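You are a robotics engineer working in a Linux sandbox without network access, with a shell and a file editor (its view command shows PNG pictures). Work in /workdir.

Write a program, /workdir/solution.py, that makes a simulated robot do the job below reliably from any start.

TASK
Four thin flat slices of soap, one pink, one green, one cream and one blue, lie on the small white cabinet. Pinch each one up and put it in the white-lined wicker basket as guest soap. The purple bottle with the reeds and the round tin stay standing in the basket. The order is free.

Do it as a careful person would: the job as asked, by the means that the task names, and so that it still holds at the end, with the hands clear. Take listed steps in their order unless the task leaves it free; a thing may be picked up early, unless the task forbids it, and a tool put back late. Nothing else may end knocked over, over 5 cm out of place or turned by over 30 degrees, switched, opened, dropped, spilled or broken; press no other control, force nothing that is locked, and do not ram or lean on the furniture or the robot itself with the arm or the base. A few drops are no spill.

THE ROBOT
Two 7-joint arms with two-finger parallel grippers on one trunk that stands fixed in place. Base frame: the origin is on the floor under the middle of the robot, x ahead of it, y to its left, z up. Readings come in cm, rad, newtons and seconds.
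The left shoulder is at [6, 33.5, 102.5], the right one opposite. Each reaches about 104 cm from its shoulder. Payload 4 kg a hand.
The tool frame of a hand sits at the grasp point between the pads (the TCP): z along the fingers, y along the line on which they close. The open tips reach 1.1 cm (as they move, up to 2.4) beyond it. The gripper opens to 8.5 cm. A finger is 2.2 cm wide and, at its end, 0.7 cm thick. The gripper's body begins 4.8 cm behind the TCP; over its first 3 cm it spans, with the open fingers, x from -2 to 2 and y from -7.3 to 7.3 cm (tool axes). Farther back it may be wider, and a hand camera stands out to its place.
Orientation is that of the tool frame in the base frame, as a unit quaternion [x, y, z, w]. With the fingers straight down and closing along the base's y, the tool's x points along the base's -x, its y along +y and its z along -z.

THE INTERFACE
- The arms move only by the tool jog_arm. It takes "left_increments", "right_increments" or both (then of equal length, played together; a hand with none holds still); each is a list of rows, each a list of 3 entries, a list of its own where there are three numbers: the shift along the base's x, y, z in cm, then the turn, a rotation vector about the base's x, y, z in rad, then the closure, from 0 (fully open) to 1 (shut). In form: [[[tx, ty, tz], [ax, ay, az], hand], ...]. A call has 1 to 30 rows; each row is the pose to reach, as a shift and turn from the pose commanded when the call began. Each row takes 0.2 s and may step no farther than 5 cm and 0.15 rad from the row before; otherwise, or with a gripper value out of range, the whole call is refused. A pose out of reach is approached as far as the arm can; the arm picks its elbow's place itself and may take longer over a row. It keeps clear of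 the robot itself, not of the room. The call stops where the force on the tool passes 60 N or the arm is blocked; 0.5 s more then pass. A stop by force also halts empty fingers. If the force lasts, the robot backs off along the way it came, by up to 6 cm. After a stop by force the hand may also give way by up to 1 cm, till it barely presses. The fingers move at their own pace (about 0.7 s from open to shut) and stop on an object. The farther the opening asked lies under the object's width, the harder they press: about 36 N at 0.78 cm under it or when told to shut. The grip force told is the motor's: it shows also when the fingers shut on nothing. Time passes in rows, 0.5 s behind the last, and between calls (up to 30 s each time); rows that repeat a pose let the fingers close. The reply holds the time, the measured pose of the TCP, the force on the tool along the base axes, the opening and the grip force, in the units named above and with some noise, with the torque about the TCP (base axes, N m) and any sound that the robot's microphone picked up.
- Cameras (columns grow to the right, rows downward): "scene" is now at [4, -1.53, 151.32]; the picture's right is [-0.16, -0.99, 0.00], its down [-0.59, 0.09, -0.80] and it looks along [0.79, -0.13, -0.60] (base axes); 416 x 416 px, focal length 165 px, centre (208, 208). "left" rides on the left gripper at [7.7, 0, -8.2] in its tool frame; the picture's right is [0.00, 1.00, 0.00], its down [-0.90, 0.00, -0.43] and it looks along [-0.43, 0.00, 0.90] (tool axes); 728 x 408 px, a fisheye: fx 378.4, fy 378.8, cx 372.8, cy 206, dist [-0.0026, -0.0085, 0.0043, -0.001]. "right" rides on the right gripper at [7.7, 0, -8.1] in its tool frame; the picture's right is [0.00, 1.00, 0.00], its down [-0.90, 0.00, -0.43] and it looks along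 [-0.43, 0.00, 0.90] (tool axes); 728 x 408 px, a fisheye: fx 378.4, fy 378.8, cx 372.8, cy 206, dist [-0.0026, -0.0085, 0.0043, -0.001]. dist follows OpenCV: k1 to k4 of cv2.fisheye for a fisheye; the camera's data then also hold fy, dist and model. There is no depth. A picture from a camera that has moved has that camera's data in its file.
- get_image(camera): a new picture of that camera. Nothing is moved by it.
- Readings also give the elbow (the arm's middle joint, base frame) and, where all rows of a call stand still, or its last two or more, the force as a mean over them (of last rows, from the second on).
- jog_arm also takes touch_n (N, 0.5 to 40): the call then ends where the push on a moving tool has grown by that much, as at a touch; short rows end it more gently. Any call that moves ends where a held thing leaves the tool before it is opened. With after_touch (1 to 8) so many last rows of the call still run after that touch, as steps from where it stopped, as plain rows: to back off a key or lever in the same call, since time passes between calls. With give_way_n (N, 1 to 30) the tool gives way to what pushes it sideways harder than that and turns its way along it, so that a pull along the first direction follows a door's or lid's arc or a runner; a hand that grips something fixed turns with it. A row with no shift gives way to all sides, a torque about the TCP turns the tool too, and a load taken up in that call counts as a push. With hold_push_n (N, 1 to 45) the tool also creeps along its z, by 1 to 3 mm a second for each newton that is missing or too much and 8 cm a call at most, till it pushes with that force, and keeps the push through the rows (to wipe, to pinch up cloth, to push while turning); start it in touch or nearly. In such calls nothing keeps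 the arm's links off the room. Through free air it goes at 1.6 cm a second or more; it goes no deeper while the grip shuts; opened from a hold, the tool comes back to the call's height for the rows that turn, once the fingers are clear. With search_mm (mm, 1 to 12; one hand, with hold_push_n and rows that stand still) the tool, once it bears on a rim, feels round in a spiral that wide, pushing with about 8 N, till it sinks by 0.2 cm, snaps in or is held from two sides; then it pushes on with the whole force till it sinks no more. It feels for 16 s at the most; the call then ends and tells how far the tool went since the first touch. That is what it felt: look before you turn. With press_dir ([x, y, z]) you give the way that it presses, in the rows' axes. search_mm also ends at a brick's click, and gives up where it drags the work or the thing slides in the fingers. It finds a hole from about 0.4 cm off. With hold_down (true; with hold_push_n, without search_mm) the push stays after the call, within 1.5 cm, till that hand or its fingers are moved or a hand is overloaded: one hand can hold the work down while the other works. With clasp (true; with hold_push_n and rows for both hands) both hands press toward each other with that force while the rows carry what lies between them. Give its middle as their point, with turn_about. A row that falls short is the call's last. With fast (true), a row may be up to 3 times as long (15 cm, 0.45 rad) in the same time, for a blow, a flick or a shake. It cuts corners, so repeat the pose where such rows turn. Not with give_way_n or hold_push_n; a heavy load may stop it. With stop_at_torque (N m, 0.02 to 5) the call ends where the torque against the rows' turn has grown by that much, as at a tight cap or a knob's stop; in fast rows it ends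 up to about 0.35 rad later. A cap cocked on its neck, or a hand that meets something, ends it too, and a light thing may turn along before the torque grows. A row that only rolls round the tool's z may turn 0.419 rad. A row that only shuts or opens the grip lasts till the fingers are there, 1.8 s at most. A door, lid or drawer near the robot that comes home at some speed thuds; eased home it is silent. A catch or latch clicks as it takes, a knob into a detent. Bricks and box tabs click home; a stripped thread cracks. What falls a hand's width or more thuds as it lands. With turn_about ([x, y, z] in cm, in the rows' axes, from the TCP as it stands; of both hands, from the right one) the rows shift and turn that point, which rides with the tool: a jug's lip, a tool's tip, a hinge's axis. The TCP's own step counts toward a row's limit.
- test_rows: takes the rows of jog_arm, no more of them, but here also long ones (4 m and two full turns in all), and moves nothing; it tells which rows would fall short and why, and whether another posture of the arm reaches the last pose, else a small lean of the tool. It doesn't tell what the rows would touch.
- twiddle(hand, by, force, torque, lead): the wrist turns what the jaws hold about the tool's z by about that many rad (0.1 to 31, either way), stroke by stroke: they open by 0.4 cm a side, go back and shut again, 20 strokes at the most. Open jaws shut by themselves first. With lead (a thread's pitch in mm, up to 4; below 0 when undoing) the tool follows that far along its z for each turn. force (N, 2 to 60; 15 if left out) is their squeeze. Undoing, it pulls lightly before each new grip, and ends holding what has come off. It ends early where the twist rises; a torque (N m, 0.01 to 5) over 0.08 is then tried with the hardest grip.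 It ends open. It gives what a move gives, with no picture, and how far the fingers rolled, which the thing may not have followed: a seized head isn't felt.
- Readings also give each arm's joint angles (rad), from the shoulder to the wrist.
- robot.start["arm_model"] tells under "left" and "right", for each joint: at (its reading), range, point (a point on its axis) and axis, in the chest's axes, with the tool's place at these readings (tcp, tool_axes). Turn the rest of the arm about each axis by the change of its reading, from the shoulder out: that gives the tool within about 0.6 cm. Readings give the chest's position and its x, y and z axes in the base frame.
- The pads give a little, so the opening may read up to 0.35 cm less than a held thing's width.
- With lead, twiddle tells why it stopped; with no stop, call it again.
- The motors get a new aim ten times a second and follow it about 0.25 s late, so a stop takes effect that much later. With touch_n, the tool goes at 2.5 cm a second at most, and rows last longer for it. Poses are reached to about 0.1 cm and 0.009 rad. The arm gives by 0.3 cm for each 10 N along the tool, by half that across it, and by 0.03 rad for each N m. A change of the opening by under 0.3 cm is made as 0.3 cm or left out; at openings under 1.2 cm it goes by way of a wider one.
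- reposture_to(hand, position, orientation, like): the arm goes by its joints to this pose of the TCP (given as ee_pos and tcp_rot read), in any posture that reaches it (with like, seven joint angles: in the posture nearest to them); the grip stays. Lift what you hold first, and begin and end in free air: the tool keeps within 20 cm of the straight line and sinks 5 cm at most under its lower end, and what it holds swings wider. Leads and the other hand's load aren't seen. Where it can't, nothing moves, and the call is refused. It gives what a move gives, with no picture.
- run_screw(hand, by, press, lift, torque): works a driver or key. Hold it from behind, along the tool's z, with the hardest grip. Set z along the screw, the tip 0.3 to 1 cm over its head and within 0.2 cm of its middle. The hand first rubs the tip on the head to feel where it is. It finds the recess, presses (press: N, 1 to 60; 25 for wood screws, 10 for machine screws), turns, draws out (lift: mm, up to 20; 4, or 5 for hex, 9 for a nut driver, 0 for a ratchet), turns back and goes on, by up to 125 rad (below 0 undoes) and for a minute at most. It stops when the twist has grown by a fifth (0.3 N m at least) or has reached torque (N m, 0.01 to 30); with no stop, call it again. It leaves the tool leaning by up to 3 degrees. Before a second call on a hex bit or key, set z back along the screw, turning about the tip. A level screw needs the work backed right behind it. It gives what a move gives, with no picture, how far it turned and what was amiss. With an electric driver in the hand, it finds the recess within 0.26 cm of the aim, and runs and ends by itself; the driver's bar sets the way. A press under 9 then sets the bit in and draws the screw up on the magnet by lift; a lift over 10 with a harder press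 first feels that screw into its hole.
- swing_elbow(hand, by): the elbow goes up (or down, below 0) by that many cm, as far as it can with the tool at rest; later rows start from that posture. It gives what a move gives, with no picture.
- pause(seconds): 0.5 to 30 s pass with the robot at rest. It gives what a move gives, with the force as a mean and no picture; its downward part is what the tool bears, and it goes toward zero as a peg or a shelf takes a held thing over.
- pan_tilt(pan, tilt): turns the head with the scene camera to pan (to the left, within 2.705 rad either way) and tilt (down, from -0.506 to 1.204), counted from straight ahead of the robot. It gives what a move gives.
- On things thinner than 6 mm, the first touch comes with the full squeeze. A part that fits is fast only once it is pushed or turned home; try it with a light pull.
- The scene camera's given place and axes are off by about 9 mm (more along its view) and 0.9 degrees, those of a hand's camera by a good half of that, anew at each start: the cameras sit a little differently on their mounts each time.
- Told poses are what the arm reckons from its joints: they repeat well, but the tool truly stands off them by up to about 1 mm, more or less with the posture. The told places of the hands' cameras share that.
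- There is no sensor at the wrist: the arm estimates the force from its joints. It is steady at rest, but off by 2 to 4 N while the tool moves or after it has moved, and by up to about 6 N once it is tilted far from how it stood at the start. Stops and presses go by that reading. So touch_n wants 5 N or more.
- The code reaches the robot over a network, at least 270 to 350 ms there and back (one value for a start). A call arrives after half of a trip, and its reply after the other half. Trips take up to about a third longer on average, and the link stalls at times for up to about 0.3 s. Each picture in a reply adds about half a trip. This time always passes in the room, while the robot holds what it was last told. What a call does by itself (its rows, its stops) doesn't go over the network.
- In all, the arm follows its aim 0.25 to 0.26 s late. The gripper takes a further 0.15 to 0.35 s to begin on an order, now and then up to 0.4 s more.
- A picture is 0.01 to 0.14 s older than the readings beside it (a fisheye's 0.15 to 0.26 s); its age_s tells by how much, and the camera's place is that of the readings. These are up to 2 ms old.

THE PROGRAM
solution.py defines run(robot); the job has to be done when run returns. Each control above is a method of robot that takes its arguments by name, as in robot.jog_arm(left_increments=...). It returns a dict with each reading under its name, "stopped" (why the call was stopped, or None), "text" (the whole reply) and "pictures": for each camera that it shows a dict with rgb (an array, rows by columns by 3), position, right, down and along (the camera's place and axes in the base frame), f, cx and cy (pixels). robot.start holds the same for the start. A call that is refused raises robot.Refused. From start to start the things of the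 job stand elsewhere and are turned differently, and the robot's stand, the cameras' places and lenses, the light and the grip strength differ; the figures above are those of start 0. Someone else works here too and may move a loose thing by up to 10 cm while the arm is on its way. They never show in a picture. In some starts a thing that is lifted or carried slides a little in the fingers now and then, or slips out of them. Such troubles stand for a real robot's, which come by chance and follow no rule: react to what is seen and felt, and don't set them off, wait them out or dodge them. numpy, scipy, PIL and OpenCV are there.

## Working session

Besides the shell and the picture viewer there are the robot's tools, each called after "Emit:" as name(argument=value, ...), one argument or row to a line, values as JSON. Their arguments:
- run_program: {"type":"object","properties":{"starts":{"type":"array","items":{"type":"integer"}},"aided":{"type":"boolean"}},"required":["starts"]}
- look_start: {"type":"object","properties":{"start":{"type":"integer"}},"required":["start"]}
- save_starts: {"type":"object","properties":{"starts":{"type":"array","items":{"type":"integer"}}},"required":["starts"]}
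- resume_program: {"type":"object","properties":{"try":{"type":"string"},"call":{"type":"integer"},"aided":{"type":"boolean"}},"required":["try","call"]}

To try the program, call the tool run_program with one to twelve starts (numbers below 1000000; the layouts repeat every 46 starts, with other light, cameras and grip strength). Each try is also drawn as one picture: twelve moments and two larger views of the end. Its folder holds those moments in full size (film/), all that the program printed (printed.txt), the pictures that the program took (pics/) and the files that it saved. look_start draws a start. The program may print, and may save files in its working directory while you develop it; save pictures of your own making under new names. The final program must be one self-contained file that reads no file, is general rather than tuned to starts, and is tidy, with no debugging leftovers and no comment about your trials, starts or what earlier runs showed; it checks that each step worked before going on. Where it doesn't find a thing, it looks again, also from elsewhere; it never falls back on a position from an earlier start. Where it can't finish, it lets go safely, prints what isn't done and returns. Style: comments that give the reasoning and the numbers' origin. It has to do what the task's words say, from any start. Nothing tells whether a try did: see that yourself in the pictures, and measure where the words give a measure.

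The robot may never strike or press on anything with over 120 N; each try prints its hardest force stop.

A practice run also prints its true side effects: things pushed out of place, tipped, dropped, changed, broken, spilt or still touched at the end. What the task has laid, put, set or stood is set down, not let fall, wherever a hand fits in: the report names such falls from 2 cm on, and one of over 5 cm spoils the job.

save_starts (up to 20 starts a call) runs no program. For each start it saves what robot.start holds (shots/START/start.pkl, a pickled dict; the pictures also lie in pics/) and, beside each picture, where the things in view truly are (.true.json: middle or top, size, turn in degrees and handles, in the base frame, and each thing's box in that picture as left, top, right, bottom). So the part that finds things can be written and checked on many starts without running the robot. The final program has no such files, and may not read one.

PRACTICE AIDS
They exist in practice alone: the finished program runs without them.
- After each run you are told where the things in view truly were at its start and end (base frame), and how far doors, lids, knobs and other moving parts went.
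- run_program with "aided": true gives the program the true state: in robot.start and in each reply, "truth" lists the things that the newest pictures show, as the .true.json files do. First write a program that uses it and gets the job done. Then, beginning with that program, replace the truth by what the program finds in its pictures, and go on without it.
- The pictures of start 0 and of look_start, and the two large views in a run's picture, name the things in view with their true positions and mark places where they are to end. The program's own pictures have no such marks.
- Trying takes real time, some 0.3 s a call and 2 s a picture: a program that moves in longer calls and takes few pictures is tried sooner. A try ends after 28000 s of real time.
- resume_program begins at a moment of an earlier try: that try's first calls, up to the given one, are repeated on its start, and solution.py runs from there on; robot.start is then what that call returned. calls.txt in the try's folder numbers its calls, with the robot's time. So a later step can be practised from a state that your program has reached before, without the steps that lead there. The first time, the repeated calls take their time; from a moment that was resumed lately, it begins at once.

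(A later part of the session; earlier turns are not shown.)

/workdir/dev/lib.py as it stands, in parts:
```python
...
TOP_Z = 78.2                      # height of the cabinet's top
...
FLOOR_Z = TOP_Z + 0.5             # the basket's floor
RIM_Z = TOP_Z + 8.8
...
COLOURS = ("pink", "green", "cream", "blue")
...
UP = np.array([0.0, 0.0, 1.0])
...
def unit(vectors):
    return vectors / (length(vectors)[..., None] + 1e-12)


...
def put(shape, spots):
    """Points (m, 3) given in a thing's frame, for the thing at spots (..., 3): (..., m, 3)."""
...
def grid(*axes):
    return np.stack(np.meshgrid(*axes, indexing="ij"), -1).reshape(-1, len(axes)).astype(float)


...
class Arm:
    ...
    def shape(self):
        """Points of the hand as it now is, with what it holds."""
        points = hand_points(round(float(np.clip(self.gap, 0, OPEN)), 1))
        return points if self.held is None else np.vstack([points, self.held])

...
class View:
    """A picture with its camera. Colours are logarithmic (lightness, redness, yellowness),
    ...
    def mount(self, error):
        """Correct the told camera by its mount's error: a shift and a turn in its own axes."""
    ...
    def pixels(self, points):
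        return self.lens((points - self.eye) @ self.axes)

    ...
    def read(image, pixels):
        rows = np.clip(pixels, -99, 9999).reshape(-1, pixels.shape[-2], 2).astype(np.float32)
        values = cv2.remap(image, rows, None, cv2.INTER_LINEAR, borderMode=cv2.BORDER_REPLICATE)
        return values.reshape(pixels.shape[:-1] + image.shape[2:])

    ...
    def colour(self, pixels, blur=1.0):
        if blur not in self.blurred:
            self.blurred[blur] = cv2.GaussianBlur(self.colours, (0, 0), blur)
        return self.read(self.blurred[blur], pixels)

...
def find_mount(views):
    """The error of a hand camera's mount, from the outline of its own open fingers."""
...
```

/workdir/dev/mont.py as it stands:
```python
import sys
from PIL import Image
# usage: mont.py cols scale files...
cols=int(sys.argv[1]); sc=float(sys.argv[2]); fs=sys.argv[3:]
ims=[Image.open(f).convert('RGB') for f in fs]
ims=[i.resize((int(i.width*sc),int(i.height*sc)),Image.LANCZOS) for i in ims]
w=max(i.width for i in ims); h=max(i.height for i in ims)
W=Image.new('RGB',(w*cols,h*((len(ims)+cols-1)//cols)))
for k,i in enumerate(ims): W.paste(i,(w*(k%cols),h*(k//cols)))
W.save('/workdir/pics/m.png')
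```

Emit:
run_program(
  starts=[0,1,2,5,9,10,25,28,31],
  aided=true,
)

```text
start 0: the program ran to its end; ended at 60 s after 20 calls; force stops 0; side effects: none; picture: runs/008_start0/film.png
truly, at the start (base frame, cm): soap end middle [74.8, -15.5, 78.7], turned -2.0 degrees; wicker basket top [71.5, 4.5, 78.7], turned 0.0 degrees; soap end middle [65.4, -13.0, 78.7], turned 143.0 degrees; soap end middle [71.8, -10.2, 78.7], turned 20.0 degrees; soap end middle [69.0, 16.7, 78.7], turned 90.0 degrees; diffuser flower middle [75.1, -0.6, 88.9], turned -20.0 degrees
truly, at the end (base frame, cm): soap end middle [74.8, -15.5, 78.7], turned -2.0 degrees; wicker basket top [71.5, 4.5, 78.7], turned 0.0 degrees; soap end middle [65.4, -13.0, 78.7], turned 143.0 degrees; soap end middle [71.8, -10.2, 78.7], turned 20.0 degrees; soap end middle [69.0, 16.7, 78.7], turned 90.0 degrees; diffuser flower middle [75.1, -0.6, 88.9], turned -20.0 degrees; diffuser reed middle [75.1, 1.3, 90.0], turned -155.0 degrees; diffuser reed middle [74.7, 0.8, 89.8], turned -110.0 degrees; diffuser reed middle [75.8, 1.3, 90.2], turned 160.0 degrees; diffuser reed middle [75.9, -0.3, 90.8], turned 25.0 degrees; diffuser reed middle [76.3, 0.8, 90.4], turned 115.0 degrees; diffuser reed middle [74.7, 0.1, 89.6], turned -65.0 degrees; diffuser reed middle [76.3, 0.2, 90.6], turned 70.0 degrees; patterned tin middle [70.5, 6.0, 82.9], turned -12.0 degrees; wicker basket middle [71.5, 4.5, 82.6], turned 3.0 degrees; reed diffuser bottle middle [75.5, 0.5, 84.1], turned -20.0 degrees

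start 1: the program crashed; ended at 32 s after 10 calls; force stops 0; side effects: none; picture: runs/008_start1/film.png
truly, at the start (base frame, cm): soap end middle [77.6, -20.1, 78.7], turned 52.0 degrees; wicker basket top [70.6, -0.5, 78.7], turned 0.0 degrees; soap end middle [67.1, -15.4, 78.7], turned -111.0 degrees; soap end middle [70.0, -21.6, 78.7], turned 137.0 degrees; soap end middle [82.8, 12.0, 78.7], turned 92.0 degrees; diffuser flower middle [74.2, -5.6, 88.9], turned -20.0 degrees; patterned tin middle [69.6, 1.0, 82.9], turned -12.0 degrees; diffuser reed middle [74.2, -3.7, 90.0], turned -155.0 degrees; diffuser reed middle [73.8, -4.2, 89.8], turned -110.0 degrees; diffuser reed middle [74.9, -3.7, 90.2], turned 160.0 degrees; diffuser reed middle [73.8, -4.9, 89.6], turned -65.0 degrees; diffuser reed middle [75.0, -5.3, 90.8], turned 25.0 degrees; diffuser reed middle [75.4, -4.2, 90.4], turned 115.0 degrees; diffuser reed middle [75.4, -4.8, 90.6], turned 70.0 degrees; wicker basket middle [70.6, -0.5, 82.6], turned 3.0 degrees
truly, at the end (base frame, cm): soap end middle [77.6, -20.1, 78.7], turned 52.0 degrees; wicker basket top [70.6, -0.5, 78.7], turned 0.0 degrees; soap end middle [67.1, -15.4, 78.7], turned -111.0 degrees; soap end middle [70.0, -21.6, 78.7], turned 137.0 degrees; soap end middle [82.8, 12.0, 78.7], turned 92.0 degrees; diffuser flower middle [74.2, -5.6, 88.9], turned -20.0 degrees; diffuser reed middle [73.8, -4.9, 89.6], turned -65.0 degrees; diffuser reed middle [73.8, -4.2, 89.8], turned -110.0 degrees; diffuser reed middle [74.2, -3.7, 90.0], turned -155.0 degrees; diffuser reed middle [75.0, -5.3, 90.8], turned 25.0 degrees; diffuser reed middle [74.9, -3.7, 90.2], turned 160.0 degrees; diffuser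 reed middle [75.4, -4.8, 90.6], turned 70.0 degrees; diffuser reed middle [75.4, -4.2, 90.4], turned 115.0 degrees; patterned tin middle [69.6, 1.0, 82.9], turned -12.0 degrees; wicker basket middle [70.6, -0.5, 82.6], turned 3.0 degrees; reed diffuser bottle middle [74.6, -4.5, 84.1], turned -20.0 degrees
Traceback (most recent call last):
  File "solution.py", line 787, in run
    try: j.survey()
         ~~~~~~~~^^
  File "solution.py", line 784, in survey
    s.park(s.arms[a is s.arms[0]]); s.go(a,p); s.look(a,'survey')
                                    ~~~~^^^^^
  File "solution.py", line 765, in go
    def go(s,a,p): a.move(*plan_path(a,s.room,p))
                   ~~~~~~^^^^^^^^^^^^^^^^^^^^^^^^
  File "solution.py", line 347, in move
    raise Trouble(f"the {self.name} hand fell short ({stopped or 'out of reach'})")
<run_path>.Trouble: the left hand fell short (out of reach)

start 2: the program ran to its end; ended at 67 s after 23 calls; force stops 0; side effects: none; picture: runs/008_start2/film.png
truly, at the start (base frame, cm): soap end middle [91.4, -18.2, 78.7], turned 117.0 degrees; soap end middle [77.2, -12.7, 78.7], turned -179.0 degrees; soap end middle [89.1, -9.8, 78.7], turned -13.0 degrees; soap end middle [84.2, 16.7, 78.7], turned 90.0 degrees
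truly, at the end (base frame, cm): soap end middle [91.4, -18.2, 78.7], turned 117.0 degrees; soap end middle [77.2, -12.7, 78.7], turned -179.0 degrees; soap end middle [89.1, -9.8, 78.7], turned -13.0 degrees; soap end middle [84.2, 16.7, 78.7], turned 90.0 degrees; diffuser flower middle [90.3, -0.6, 88.9], turned -20.0 degrees; diffuser reed middle [90.3, 1.3, 90.0], turned -155.0 degrees; diffuser reed middle [89.9, 0.8, 89.8], turned -110.0 degrees; diffuser reed middle [91.0, 1.3, 90.2], turned 160.0 degrees; diffuser reed middle [91.1, -0.3, 90.8], turned 25.0 degrees; diffuser reed middle [89.9, 0.1, 89.6], turned -65.0 degrees; diffuser reed middle [91.5, 0.8, 90.4], turned 115.0 degrees; diffuser reed middle [91.5, 0.2, 90.6], turned 70.0 degrees; patterned tin middle [85.7, 6.0, 82.9], turned -12.0 degrees; wicker basket middle [86.7, 4.5, 82.6], turned 3.0 degrees; reed diffuser bottle middle [90.7, 0.5, 84.1], turned -20.0 degrees

start 5: the program ran to its end; ended at 58 s after 21 calls; force stops 0; side effects: none; picture: runs/008_start5/film.png
truly, at the start (base frame, cm): soap end middle [73.9, -13.2, 78.7], turned -12.0 degrees; soap end middle [87.1, -12.5, 78.7], turned 167.0 degrees; soap end middle [73.1, -7.9, 78.7], turned 3.0 degrees; soap end middle [78.3, 21.7, 78.7], turned 90.0 degrees
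truly, at the end (base frame, cm): soap end middle [73.9, -13.2, 78.7], turned -12.0 degrees; wicker basket top [80.8, 9.5, 78.7], turned 0.0 degrees; soap end middle [87.1, -12.5, 78.7], turned 167.0 degrees; soap end middle [73.1, -7.9, 78.7], turned 3.0 degrees; soap end middle [78.3, 21.7, 78.7], turned 90.0 degrees; diffuser flower middle [84.4, 4.4, 88.9], turned -20.0 degrees; diffuser reed middle [84.4, 6.3, 90.0], turned -155.0 degrees; diffuser reed middle [84.0, 5.8, 89.8], turned -110.0 degrees; diffuser reed middle [85.1, 6.3, 90.2], turned 160.0 degrees; diffuser reed middle [85.2, 4.7, 90.8], turned 25.0 degrees; diffuser reed middle [85.6, 5.8, 90.4], turned 115.0 degrees; diffuser reed middle [84.0, 5.1, 89.6], turned -65.0 degrees; diffuser reed middle [85.6, 5.2, 90.6], turned 70.0 degrees; patterned tin middle [79.8, 11.0, 82.9], turned -12.0 degrees; wicker basket middle [80.8, 9.5, 82.6], turned 3.0 degrees; reed diffuser bottle middle [84.8, 5.5, 84.1], turned -20.0 degrees
truly, parts that move: basin tap lever turns from 0 (shut) to 25 (open) degrees: -0 at the start, -0 to -0 on the way, -0 at the end

start 9: the program ran to its end; ended at 69 s after 24 calls; force stops 0; side effects: none; picture: runs/008_start9/film.png
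truly, at the start (base frame, cm): soap end middle [79.0, -22.9, 78.7], turned 160.0 degrees; soap end middle [72.9, -19.4, 78.7], turned -90.0 degrees; soap end middle [85.6, -14.4, 78.7], turned 38.0 degrees; soap end middle [73.0, 12.5, 78.7], turned 2.0 degrees
truly, at the end (base frame, cm): soap end middle [79.0, -22.9, 78.7], turned 160.0 degrees; wicker basket top [81.9, -0.5, 78.7], turned 0.0 degrees; soap end middle [72.9, -19.4, 78.7], turned -90.0 degrees; soap end middle [85.6, -14.4, 78.7], turned 38.0 degrees; soap end middle [73.0, 12.5, 78.7], turned 2.0 degrees; diffuser flower middle [85.6, -5.6, 88.9], turned -20.0 degrees; diffuser reed middle [85.9, -3.7, 90.2], turned 160.0 degrees; diffuser reed middle [85.6, -3.7, 90.0], turned -155.0 degrees; diffuser reed middle [85.7, -4.6, 90.4], turned 115.0 degrees; diffuser reed middle [85.2, -4.2, 89.8], turned -110.0 degrees; diffuser reed middle [86.2, -5.0, 90.6], turned 70.0 degrees; diffuser reed middle [86.3, -5.3, 90.8], turned 25.0 degrees; diffuser reed middle [85.2, -4.9, 89.6], turned -65.0 degrees; patterned tin middle [81.0, 1.0, 82.9], turned -12.0 degrees; wicker basket middle [81.9, -0.5, 82.6], turned 3.0 degrees; reed diffuser bottle middle [86.0, -4.5, 84.1], turned -20.0 degrees

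start 10: the program ran to its end; ended at 62 s after 21 calls; force stops 0; side effects: none; picture: runs/008_start10/film.png
truly, at the start (base frame, cm): soap end middle [72.8, -11.1, 78.7], turned -87.0 degrees; wicker basket top [60.5, 9.5, 78.7], turned 0.0 degrees; soap end middle [59.1, -13.1, 78.7], turned 164.0 degrees; soap end middle [66.9, -4.3, 78.7], turned -14.0 degrees; soap end middle [58.0, 21.7, 78.7], turned 90.0 degrees; diffuser flower middle [64.1, 4.4, 88.9], turned -20.0 degrees; toothbrush middle [71.5, -33.1, 90.0], turned -59.0 degrees; diffuser reed middle [64.9, 4.7, 90.8], turned 25.0 degrees; diffuser reed middle [63.7, 5.1, 89.6], turned -65.0 degrees; toothbrush middle [70.7, -36.9, 89.9], turned -23.0 degrees; tongue cleaner middle [72.7, -32.0, 91.3], turned 1.0 degrees; diffuser reed middle [63.7, 5.8, 89.8], turned -110.0 degrees; diffuser reed middle [65.3, 5.2, 90.6], turned 70.0 degrees; diffuser reed middle [64.1, 6.3, 90.0], turned -155.0 degrees; diffuser reed middle [65.3, 5.8, 90.4], turned 115.0 degrees; diffuser reed middle [64.8, 6.3, 90.2], turned 160.0 degrees
truly, at the end (base frame, cm): soap end middle [72.8, -11.1, 78.7], turned -87.0 degrees; wicker basket top [60.5, 9.5, 78.7], turned 0.0 degrees; soap end middle [59.1, -13.1, 78.7], turned 164.0 degrees; soap end middle [66.9, -4.3, 78.7], turned -14.0 degrees; soap end middle [58.0, 21.7, 78.7], turned 90.0 degrees; diffuser flower middle [64.1, 4.4, 88.9], turned -20.0 degrees; diffuser reed middle [64.1, 6.3, 90.0], turned -155.0 degrees; diffuser reed middle [63.7, 5.8, 89.8], turned -110.0 degrees; diffuser reed middle [64.8, 6.3, 90.2], turned 160.0 degrees; diffuser reed middle [64.9, 4.7, 90.8], turned 25.0 degrees; diffuser reed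 middle [65.3, 5.8, 90.4], turned 115.0 degrees; diffuser reed middle [63.7, 5.1, 89.6], turned -65.0 degrees; diffuser reed middle [65.3, 5.2, 90.6], turned 70.0 degrees; patterned tin middle [59.5, 11.0, 82.9], turned -12.0 degrees; wicker basket middle [60.5, 9.5, 82.6], turned 3.0 degrees; reed diffuser bottle middle [64.5, 5.5, 84.1], turned -20.0 degrees
truly, parts that move: basin tap lever turns from 0 (shut) to 25 (open) degrees: -0 at the start, -0 to -0 on the way, -0 at the end; tap head turns from -40 (shut) to 40 (open) degrees: -0 at the start, -0 to -0 on the way, -0 at the end

start 25: the program ran to its end; ended at 46 s after 18 calls; force stops 0; side effects: none; picture: runs/008_start25/film.png
truly, at the start (base frame, cm): soap end middle [69.1, 53.8, 78.7], turned -28.0 degrees; soap end middle [76.4, 54.1, 78.7], turned -26.0 degrees; soap end middle [61.9, 44.6, 78.7], turned 111.0 degrees; soap end middle [47.2, 70.8, 78.7], turned 135.0 degrees; diffuser flower middle [63.8, 62.9, 88.9], turned 25.0 degrees
truly, at the end (base frame, cm): soap end middle [69.1, 53.8, 78.7], turned -28.0 degrees; soap end middle [76.4, 54.1, 78.7], turned -26.0 degrees; soap end middle [61.9, 44.6, 78.7], turned 111.0 degrees; soap end middle [47.2, 70.8, 78.7], turned 135.0 degrees; diffuser flower middle [63.8, 62.9, 88.9], turned 25.0 degrees; diffuser reed middle [62.5, 64.2, 90.0], turned -110.0 degrees; diffuser reed middle [62.5, 63.6, 89.8], turned -65.0 degrees; diffuser reed middle [62.9, 64.7, 90.2], turned -155.0 degrees; diffuser reed middle [64.2, 63.7, 90.8], turned 70.0 degrees; diffuser reed middle [63.7, 64.8, 90.4], turned 160.0 degrees; diffuser reed middle [63.0, 63.2, 89.6], turned -20.0 degrees; diffuser reed middle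 [64.1, 64.3, 90.6], turned 115.0 degrees; patterned tin middle [55.9, 64.3, 82.9], turned 33.0 degrees; wicker basket middle [57.6, 64.0, 82.6], turned 48.0 degrees; reed diffuser bottle middle [63.3, 64.0, 84.1], turned 25.0 degrees

start 28: the program ran to its end; ended at 68 s after 23 calls; force stops 0; side effects: none; picture: runs/008_start28/film.png
truly, at the start (base frame, cm): soap end middle [87.5, -16.7, 78.7], turned 174.0 degrees; soap end middle [85.6, -9.6, 78.7], turned -16.0 degrees; soap end middle [78.5, -16.2, 78.7], turned 138.0 degrees; soap end middle [84.2, 17.8, 78.7], turned -180.0 degrees
truly, at the end (base frame, cm): soap end middle [87.5, -16.7, 78.7], turned 174.0 degrees; wicker basket top [83.5, 4.5, 78.7], turned 0.0 degrees; soap end middle [85.6, -9.6, 78.7], turned -16.0 degrees; soap end middle [78.5, -16.2, 78.7], turned 138.0 degrees; soap end middle [84.2, 17.8, 78.7], turned -180.0 degrees; diffuser flower middle [87.1, -0.6, 88.9], turned -20.0 degrees; diffuser reed middle [87.1, 1.3, 90.0], turned -155.0 degrees; diffuser reed middle [86.7, 0.8, 89.8], turned -110.0 degrees; diffuser reed middle [87.8, 1.3, 90.2], turned 160.0 degrees; diffuser reed middle [87.9, -0.3, 90.8], turned 25.0 degrees; diffuser reed middle [88.3, 0.9, 90.4], turned 115.0 degrees; diffuser reed middle [86.7, 0.1, 89.6], turned -65.0 degrees; diffuser reed middle [88.4, 0.2, 90.6], turned 70.0 degrees; patterned tin middle [82.5, 6.0, 82.9], turned -12.0 degrees; wicker basket middle [83.5, 4.5, 82.6], turned 3.0 degrees; reed diffuser bottle middle [87.5, 0.5, 84.1], turned -20.0 degrees

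start 31: the program ran to its end; ended at 59 s after 21 calls; force stops 0; side effects: none; picture: runs/008_start31/film.png
truly, at the start (base frame, cm): soap end middle [88.8, -16.7, 78.7], turned -148.0 degrees; soap end middle [88.9, -10.8, 78.7], turned -91.0 degrees; soap end middle [84.8, -10.0, 78.7], turned -95.0 degrees; soap end middle [82.8, 16.7, 78.7], turned 90.0 degrees
truly, at the end (base frame, cm): soap end middle [88.8, -16.7, 78.7], turned -148.0 degrees; soap end middle [88.9, -10.8, 78.7], turned -91.0 degrees; soap end middle [84.8, -10.0, 78.7], turned -95.0 degrees; soap end middle [82.8, 16.7, 78.7], turned 90.0 degrees; diffuser flower middle [88.9, -0.6, 88.9], turned -20.0 degrees; diffuser reed middle [88.9, 1.3, 90.0], turned -155.0 degrees; diffuser reed middle [88.5, 0.8, 89.8], turned -110.0 degrees; diffuser reed middle [89.6, 1.3, 90.2], turned 160.0 degrees; diffuser reed middle [89.7, -0.3, 90.8], turned 25.0 degrees; diffuser reed middle [88.5, 0.1, 89.6], turned -65.0 degrees; diffuser reed middle [90.1, 0.8, 90.4], turned 115.0 degrees; diffuser reed middle [90.1, 0.2, 90.6], turned 70.0 degrees; patterned tin middle [84.3, 6.0, 82.9], turned -12.0 degrees; wicker basket middle [85.3, 4.5, 82.6], turned 3.0 degrees; reed diffuser bottle middle [89.3, 0.5, 84.1], turned -20.0 degrees
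```

```bash
cd /workdir; cat runs/008_start1/log.txt; cat runs/008_start1/calls.txt | cut -c1-400; for n in 0 2 5 9 10 25 28 31; do echo == $n; grep -E "coarse|basket" runs/008_start$n/log.txt | cut -c1-130; done
```

```text
coarse [71.88 -1.18  0.04] 1.4262635739491194
view [ 45.21  12.1  108.99  -0.61  -0.73   2.85] 4.343765208953443
mount [ 0.56 -0.54 -0.65  0.01  0.   -0.  ]
view [ 44.73 -24.97 108.5    0.58  -0.78  -2.82] 3.21584603786086
mount [-0.04 -0.17 -0.08  0.    0.   -0.  ]
basket [70.64 -0.64  0.04] 3.1192545053635383 {'name': 'wicker basket', 'centre': [70.6, -0.5, 82.6], 'size': [17.0, 20.0, 8.8], 'yaw': 3.0, 'tilt': 0, 'foot_top_z': [78.2, 87.0]}
view left [ 56.29 -20.23  95.42   0.4   -0.8    2.95] 2.8997353540015722
1 4.7 s jog_arm
2 8.9 s jog_arm
3 9.2 s get_image
4 13.9 s jog_arm
5 18.1 s jog_arm
6 18.5 s get_image
7 22.8 s jog_arm
8 25.8 s jog_arm
9 29.3 s jog_arm
10 32.0 s jog_arm
== 0
coarse [71.18  3.91  0.02] 2.035700125001247
basket [71.52  4.32  0.03] 3.2936993567593924 {'name': 'wicker basket', 'centre': [71.5, 4.5, 82.6], 'size': [17.0, 20.0, 8.8], 'y
== 2
coarse [87.34  4.59  0.03] 2.4247763300183767
basket [86.81  4.47  0.04] 3.8852034598569665 {'name': 'wicker basket', 'centre': [86.7, 4.5, 82.6], 'size': [17.0, 20.0, 8.8], 'y
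== 5
coarse [80.78  8.68 -0.01] 2.1318043801047537
basket [80.63  9.19  0.03] 2.7299655283498 {'name': 'wicker basket', 'centre': [80.8, 9.5, 82.6], 'size': [17.0, 20.0, 8.8], 'yaw'
== 9
coarse [82.5  -1.3   0.04] 2.0081479959304924
basket [82.01 -0.48 -0.  ] 4.111969253071523 {'name': 'wicker basket', 'centre': [81.9, -0.5, 82.6], 'size': [17.0, 20.0, 8.8], 'y
== 10
coarse [61.19  8.81  0.05] 2.2607975608413255
basket [60.69  9.18  0.04] 4.0337537711588904 {'name': 'wicker basket', 'centre': [60.5, 9.5, 82.6], 'size': [17.0, 20.0, 8.8], 'y
== 25
coarse [57.66 63.45  0.83] 2.1468651470875866
basket [57.63 63.94  0.8 ] 3.149320956243707 {'name': 'wicker basket', 'centre': [57.6, 64.0, 82.6], 'size': [17.0, 20.0, 8.8], 'y
== 28
coarse [84.    3.7   0.03] 2.2654389546824802
basket [83.8   4.33  0.04] 4.5381801442955965 {'name': 'wicker basket', 'centre': [83.5, 4.5, 82.6], 'size': [17.0, 20.0, 8.8], 'y
== 31
coarse [85.53  3.49  0.01] 2.4443471912463206
basket [85.36  4.2   0.02] 2.781983751340924 {'name': 'wicker basket', 'centre': [85.3, 4.5, 82.6], 'size': [17.0, 20.0, 8.8], 'ya
```

View /workdir/runs/008_start25/film.png

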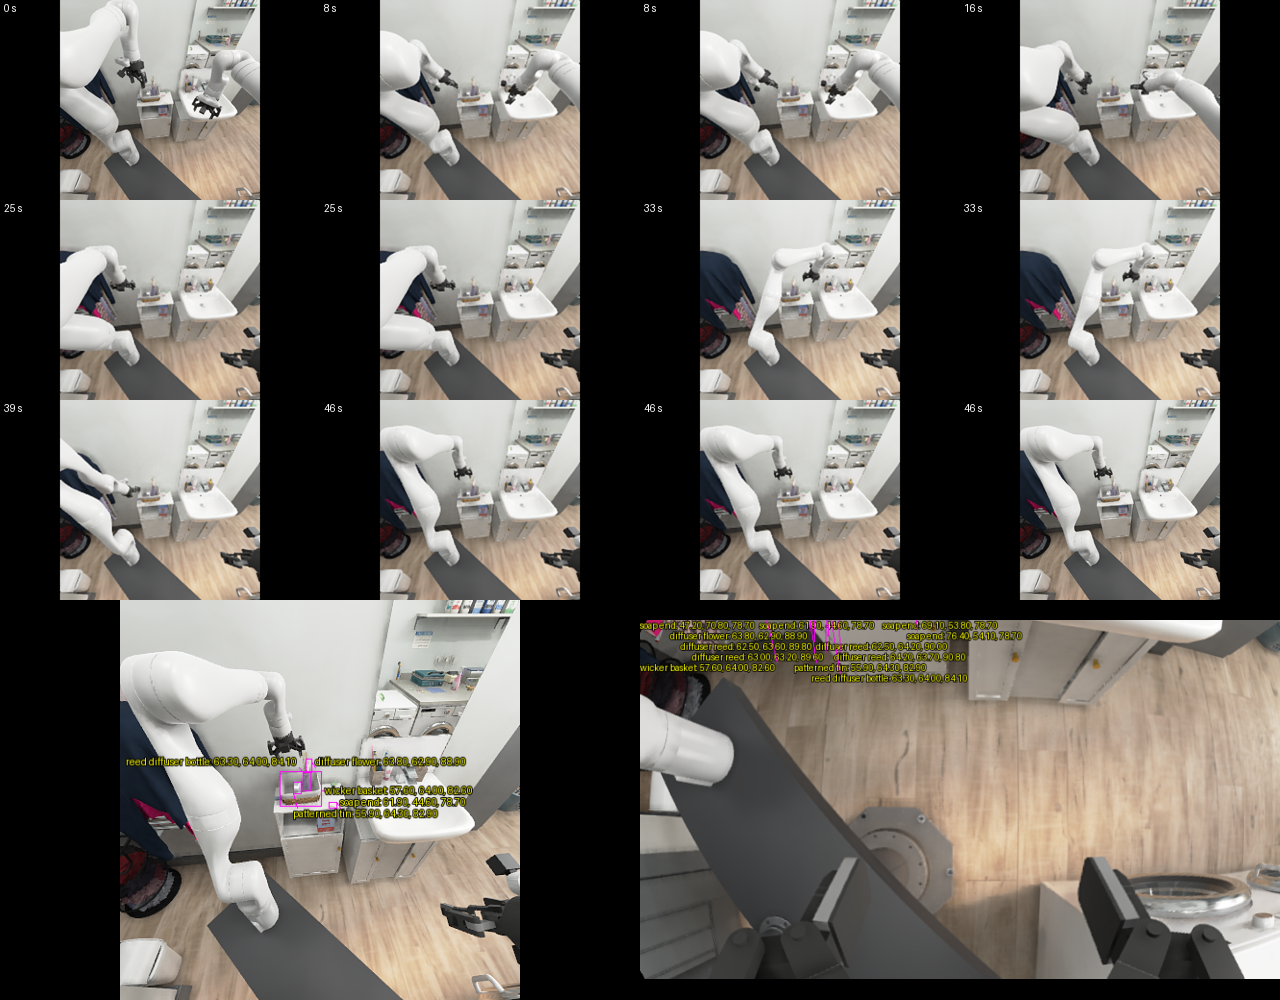

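```bash
cd /workdir && ls runs/008_start25/pics/*.png; python3 dev/mont.py 3 0.8 $(ls runs/008_start25/pics/*.png | grep -v 000_)
```

```text
runs/008_start25/pics/000_left.png
runs/008_start25/pics/000_right.png
runs/008_start25/pics/000_scene.png
runs/008_start25/pics/002_left.png
runs/008_start25/pics/006_right.png
runs/008_start25/pics/013_left.png
runs/008_start25/pics/016_left.png
runs/008_start25/pics/019_left.png
runs/008_start25/pics/021_left.png
runs/008_start25/pics/024_left.png
```

View /workdir/pics/m.png

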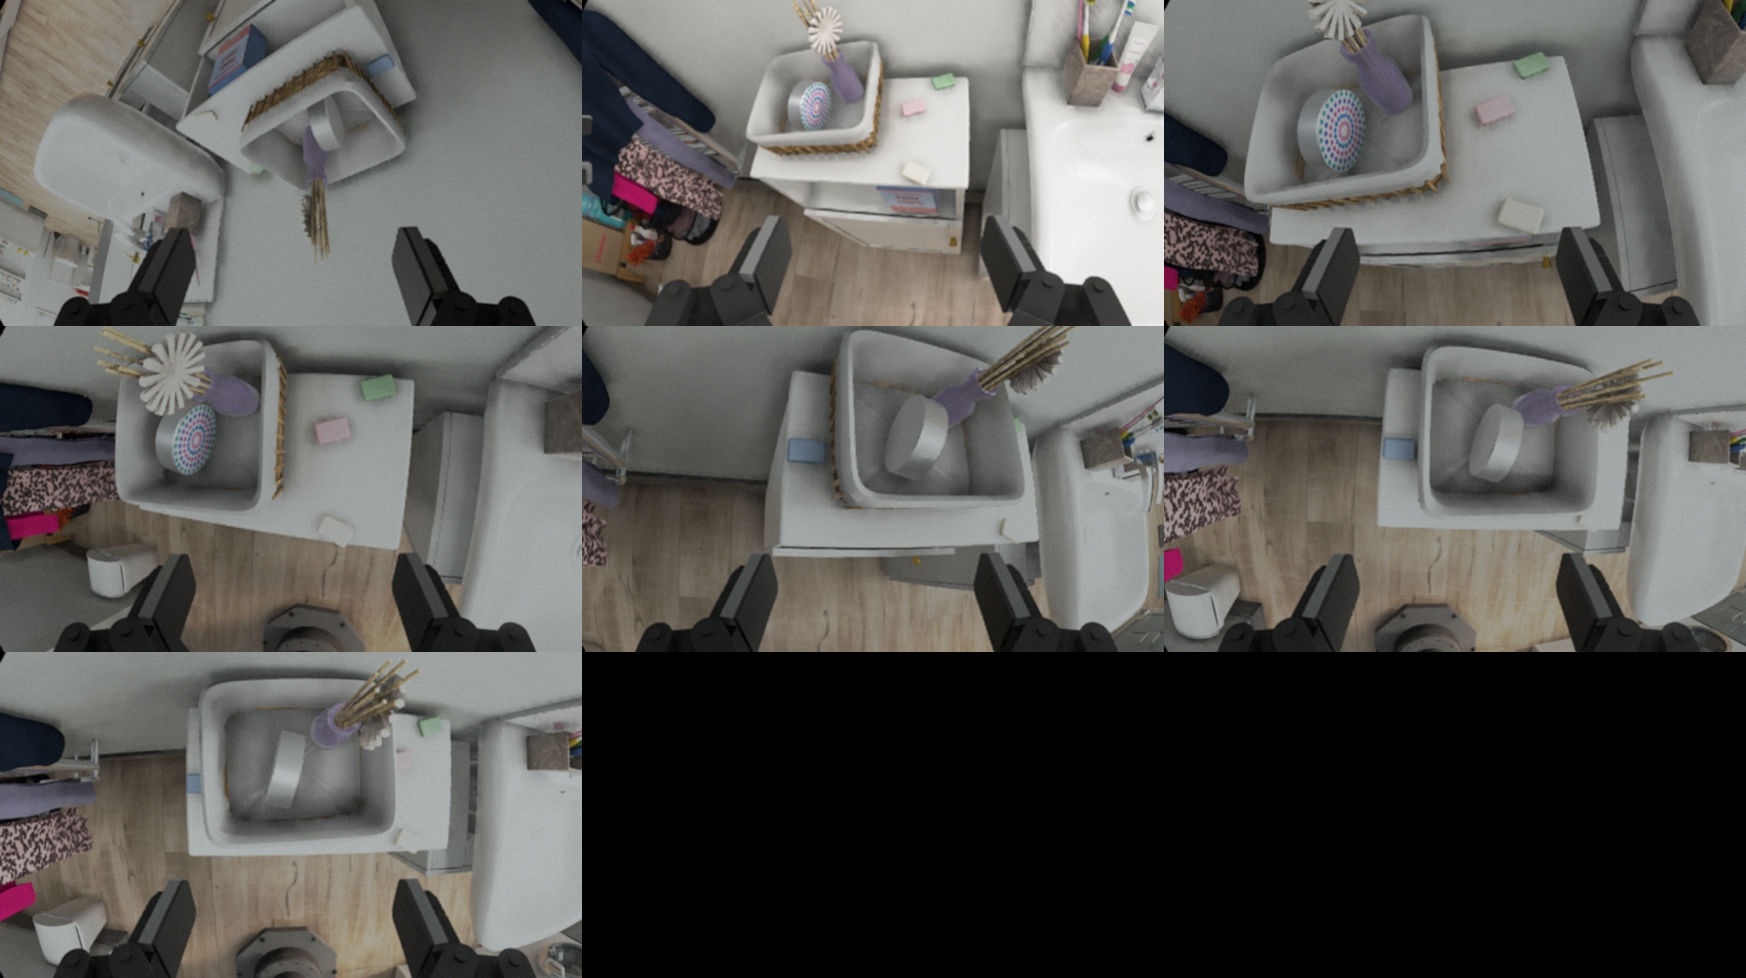

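```bash
cd /workdir && python3 - <<'E'
import pickle,numpy as np
for n in (0,1,2,5,9,10,25,28,31):
    S=pickle.load(open(f'runs/008_start{n}/shots.pkl','rb'))
    print(n,[(s['cam'][0],int(np.percentile(s['pic']['rgb'][...,1],90))) for s in S])
E
python3 dev/mont.py 3 0.8 $(ls runs/008_start0/pics/*.png | grep -v 000_ | tail -6)
```

```text
0 [('l', 239), ('r', 219), ('l', 213), ('r', 209), ('l', 214), ('r', 230), ('l', 210), ('l', 216), ('l', 215)]
1 [('l', 224), ('r', 255), ('l', 198), ('r', 254)]
2 [('l', 202), ('r', 248), ('l', 204), ('r', 204), ('r', 238), ('r', 223), ('l', 200), ('l', 224), ('l', 234)]
5 [('l', 236), ('r', 253), ('l', 232), ('r', 220), ('r', 224), ('r', 242), ('l', 247), ('l', 254), ('l', 253)]
9 [('l', 228), ('r', 246), ('l', 217), ('r', 219), ('r', 249), ('r', 248), ('r', 252), ('l', 223), ('l', 238)]
10 [('l', 220), ('r', 246), ('l', 216), ('r', 225), ('l', 214), ('r', 218), ('r', 214), ('l', 217), ('l', 228)]
25 [('l', 169), ('r', 233), ('l', 150), ('r', 226), ('l', 160), ('l', 160), ('l', 159), ('l', 160), ('l', 172)]
28 [('l', 221), ('r', 226), ('l', 211), ('r', 218), ('r', 229), ('r', 231), ('l', 229), ('l', 244), ('l', 238)]
31 [('l', 218), ('r', 254), ('l', 244), ('r', 228), ('r', 224), ('r', 229), ('l', 244), ('l', 215), ('l', 241)]
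```

View /workdir/pics/m.png

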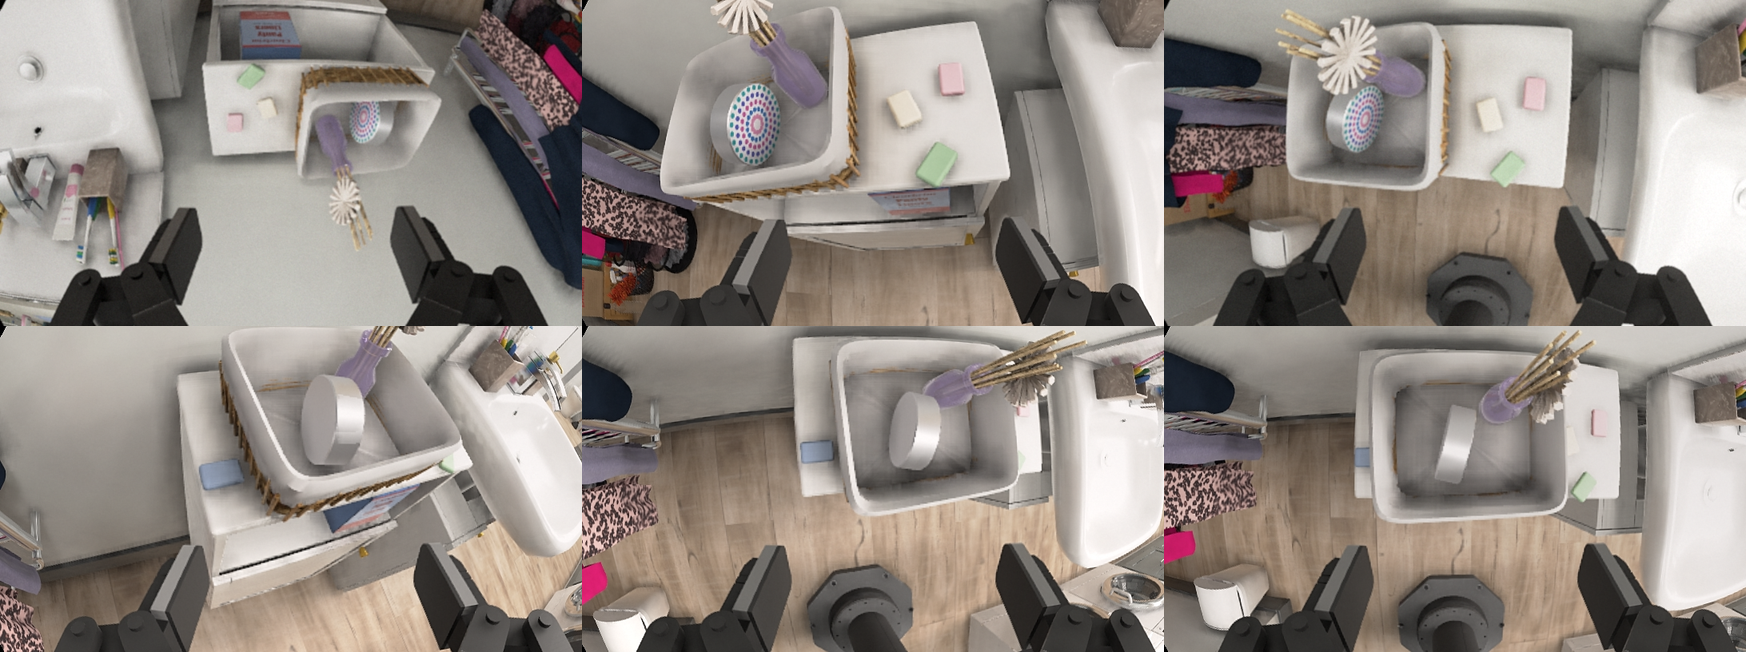

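```bash
cd /workdir/dev && cat > data.py <<'E'
import pickle,os,glob,numpy as np,cv2
from lib import *
np.set_printoptions(precision=2,suppress=True,linewidth=190)
def sp(T,k): o=T[k]; return np.array([*o['centre'][:2],np.radians(o['yaw'])])
def load(d):
    d=d if d.startswith('/') else '/workdir/runs/'+d
    S=pickle.load(open(d+'/shots.pkl','rb'))
    for s in S: s['v']=View(s['pic'],s['gap'])
    f=d+'/mount.pkl'
    if not os.path.exists(f):
        pickle.dump({c:find_mount([s['v'] for s in S if s['cam']==c and s['gap']>8.3][:4]) for c in('left','right')},open(f,'wb'))
    M=pickle.load(open(f,'rb'))
    for s in S: s['v'].mount(M[s['cam']])
    return S
def rectv(v,spot,z,hx,hy,sc=20,img=None):
    U,V=np.meshgrid(np.arange(hy,-hy,-1/sc),np.arange(hx,-hx,-1/sc))
    P=put(np.stack([V,U,0*U+z],-1).reshape(-1,3),spot[:3]).reshape(U.shape+(3,))
    return View.read(v.picture['rgb'] if img is None else img,v.pixels(P))
def tile(ims,cols,f='/workdir/pics/m.png',sc=1):
    h=max(i.shape[0] for i in ims); w=max(i.shape[1] for i in ims)
    W=np.zeros((h*((len(ims)+cols-1)//cols),w*cols,3),np.uint8)
    for k,i in enumerate(ims): W[h*(k//cols):h*(k//cols)+i.shape[0],w*(k%cols):w*(k%cols)+i.shape[1]]=i
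    if sc!=1: W=cv2.resize(W,None,fx=sc,fy=sc,interpolation=cv2.INTER_AREA)
    cv2.imwrite(f,W[...,::-1])
def dots(im,px,col=(255,0,0),r=1):
    for p in px.reshape(-1,2): cv2.circle(im,(int(round(p[0]*16)),int(round(p[1]*16))),r*12,col,-1,cv2.LINE_AA,4)
    return im
E
cat > t.py <<'E'
from data import *
A=[[],[],[],[]]
for n in (0,2,5,9,10,25,28,31):
    S=load(f'008_start{n}'); T=S[-1]['truth']; b=sp(T,'basket')
    for k,i in enumerate((-1,-2,-4,-5)):
        A[k].append(rectv(S[i]['v'],b,RIM_Z-.1,11,12.5,28,S[i]['v'].colours))
ims=[]
for a in A:
    a=np.array(a)[...,0]; a-=np.median(a,(1,2))[:,None,None]; m=a.mean(0)
    im=np.dstack([np.clip(128+m*300,0,255).astype(np.uint8)]*3)
    for x in range(-10,11):
        for y in range(-12,13): cv2.circle(im,(int((12.5-y)*28),int((11-x)*28)),1,(255,0,0) if x%5==0 or y%5==0 else (0,0,255),-1)
    ims.append(im)
tile(ims,2)
E
python3 t.py
```

```text
(no output)
```

View /workdir/pics/m.png

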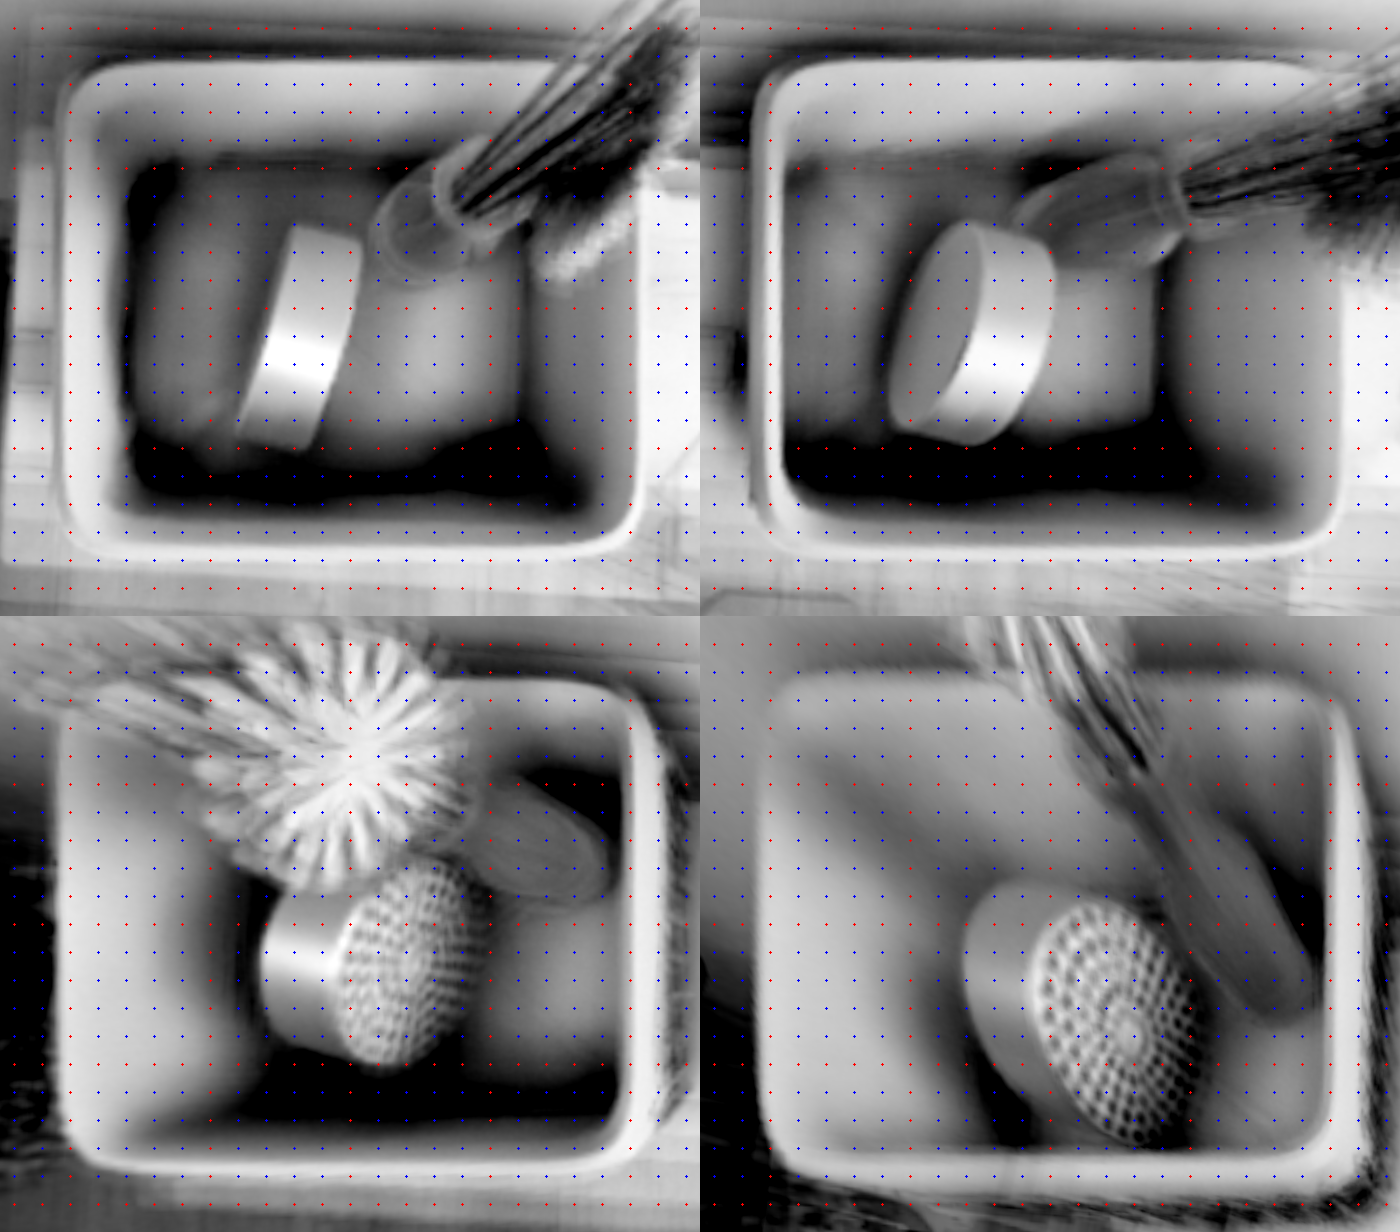

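```bash
cd /workdir/dev && cat > t.py <<'E'
from data import *
import cam
ims=[]
for n in (0,2,5,9,10,25,28,31):
    S=load(f'008_start{n}'); T=S[-1]['truth']; b=sp(T,'basket')
    for i in (-5,-4,-2):
        v=S[i]['v']; out=[]
        w=np.median(v.colour(v.pixels(put(grid((-3,0,3),(-12,-13) if i!=-2 else (12,13),(TOP_Z,)),b))),0)
        for c in (COLOURS[:3] if i!=-2 else COLOURS[3:]):
            out.append(v.colour(v.pixels(put([(0,0,79.2)],sp(T,c))),2.)[0]-w)
        out.append(v.colour(v.pixels(put([(0,0,83)],sp(T,'bottle'))),2.)[0]-w)
        print(n,i,w,*out)
S=load('008_start0');T=S[-1]['truth']
for i in (-5,-3,-4,-2):
    v=S[i]['v']; o=np.r_[sp(T,'bottle')[:2],FLOOR_Z]; u=unit(np.cross(UP,v.eye-o))
    U,V=np.meshgrid(np.arange(-4,4,1/30),np.arange(14,-3,-1/30)); im=View.read(v.picture['rgb'],v.pixels(o+U[...,None]*u+V[...,None]*UP))
    for x in range(-4,5):
        for z in range(-3,14): cv2.circle(im,((x+4)*30,(14-z)*30),1,(255,0,0) if z%5==0 else (0,0,255),-1)
    ims.append(im)
tile(ims,4)
E
python3 t.py
```

```text
0 -5 [5.33 0.04 0.07] [ 0.06  0.09 -0.02] [-0.09 -0.17  0.06] [ 0.11 -0.    0.02] [-0.43  0.07 -0.15]
0 -4 [5.37 0.03 0.05] [ 0.04  0.09 -0.01] [-0.03 -0.13  0.04] [ 0.1  -0.01  0.01] [-0.37  0.06 -0.14]
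0 -2 [5.1  0.03 0.05] [-0.06 -0.1  -0.18] [-0.14  0.06 -0.11]
2 -5 [ 5.32 -0.01  0.02] [ 0.07  0.13 -0.01] [ 0.11 -0.13  0.02] [0.19 0.   0.02] [-0.28  0.06 -0.15]
2 -4 [ 5.25 -0.01  0.02] [ 0.08  0.13 -0.01] [ 0.09 -0.12  0.01] [0.18 0.   0.01] [-0.29  0.06 -0.17]
2 -2 [5.27 0.03 0.04] [-0.05 -0.1  -0.18] [-0.33  0.06 -0.12]
5 -5 [5.42 0.01 0.02] [0.03 0.08 0.01] [-0.26 -0.19  0.05] [0.06 0.01 0.03] [-0.46  0.06 -0.16]
5 -4 [5.46 0.   0.02] [0.06 0.07 0.01] [-0.29 -0.19  0.05] [0.1  0.01 0.03] [-0.52  0.07 -0.15]
5 -2 [ 5.22 -0.05 -0.06] [-0.02 -0.09 -0.17] [-0.25  0.09 -0.12]
9 -5 [5.49 0.01 0.  ] [0.02 0.09 0.  ] [-0.02 -0.13  0.02] [0.02 0.01 0.05] [-0.44  0.06 -0.15]
9 -4 [ 5.47  0.   -0.  ] [0.04 0.09 0.01] [-0.05 -0.14  0.03] [0.03 0.01 0.05] [-0.48  0.07 -0.15]
9 -2 [5.35 0.01 0.  ] [ 0.02 -0.07 -0.09] [-0.37  0.06 -0.13]
10 -5 [5.36 0.03 0.04] [-0.08  0.13  0.01] [-0.07 -0.13  0.04] [0.04 0.   0.03] [-0.48  0.08 -0.14]
10 -4 [5.36 0.03 0.05] [-0.13  0.17  0.02] [-0.11 -0.14  0.06] [0.01 0.01 0.05] [-0.42  0.08 -0.15]
10 -2 [5.22 0.02 0.02] [-0.06 -0.09 -0.18] [-0.35  0.09 -0.1 ]
25 -5 [ 5.07 -0.01  0.02] [ 0.05  0.07 -0.01] [-0.11 -0.15  0.06] [0.05 0.   0.02] [-0.43  0.08 -0.13]
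25 -4 [ 4.99 -0.    0.03] [ 0.07  0.08 -0.01] [-0.16 -0.19  0.06] [ 0.16 -0.01 -0.02] [-0.3   0.07 -0.16]
25 -2 [ 4.91 -0.03  0.  ] [-0.06 -0.1  -0.18] [-0.27  0.08 -0.13]
28 -5 [ 5.24 -0.02  0.01] [ 0.15  0.12 -0.01] [ 0.05 -0.16  0.05] [0.26 0.   0.  ] [-0.26  0.07 -0.15]
28 -4 [ 5.21 -0.03  0.02] [ 0.17  0.13 -0.02] [ 0.07 -0.13  0.04] [ 0.28  0.01 -0.01] [-0.27  0.08 -0.17]
28 -2 [ 5.32 -0.08 -0.14] [ 0.04 -0.02 -0.01] [-0.3   0.16  0.03]
31 -5 [5.24 0.04 0.06] [0.05 0.16 0.02] [-0.05 -0.18  0.07] [0.19 0.   0.04] [-0.31  0.08 -0.12]
31 -4 [5.27 0.04 0.06] [0.07 0.13 0.  ] [-0.03 -0.17  0.06] [ 0.18 -0.01  0.02] [-0.34  0.08 -0.13]
31 -2 [ 5.18 -0.02 -0.  ] [-0.07 -0.09 -0.18] [-0.34  0.09 -0.11]
```

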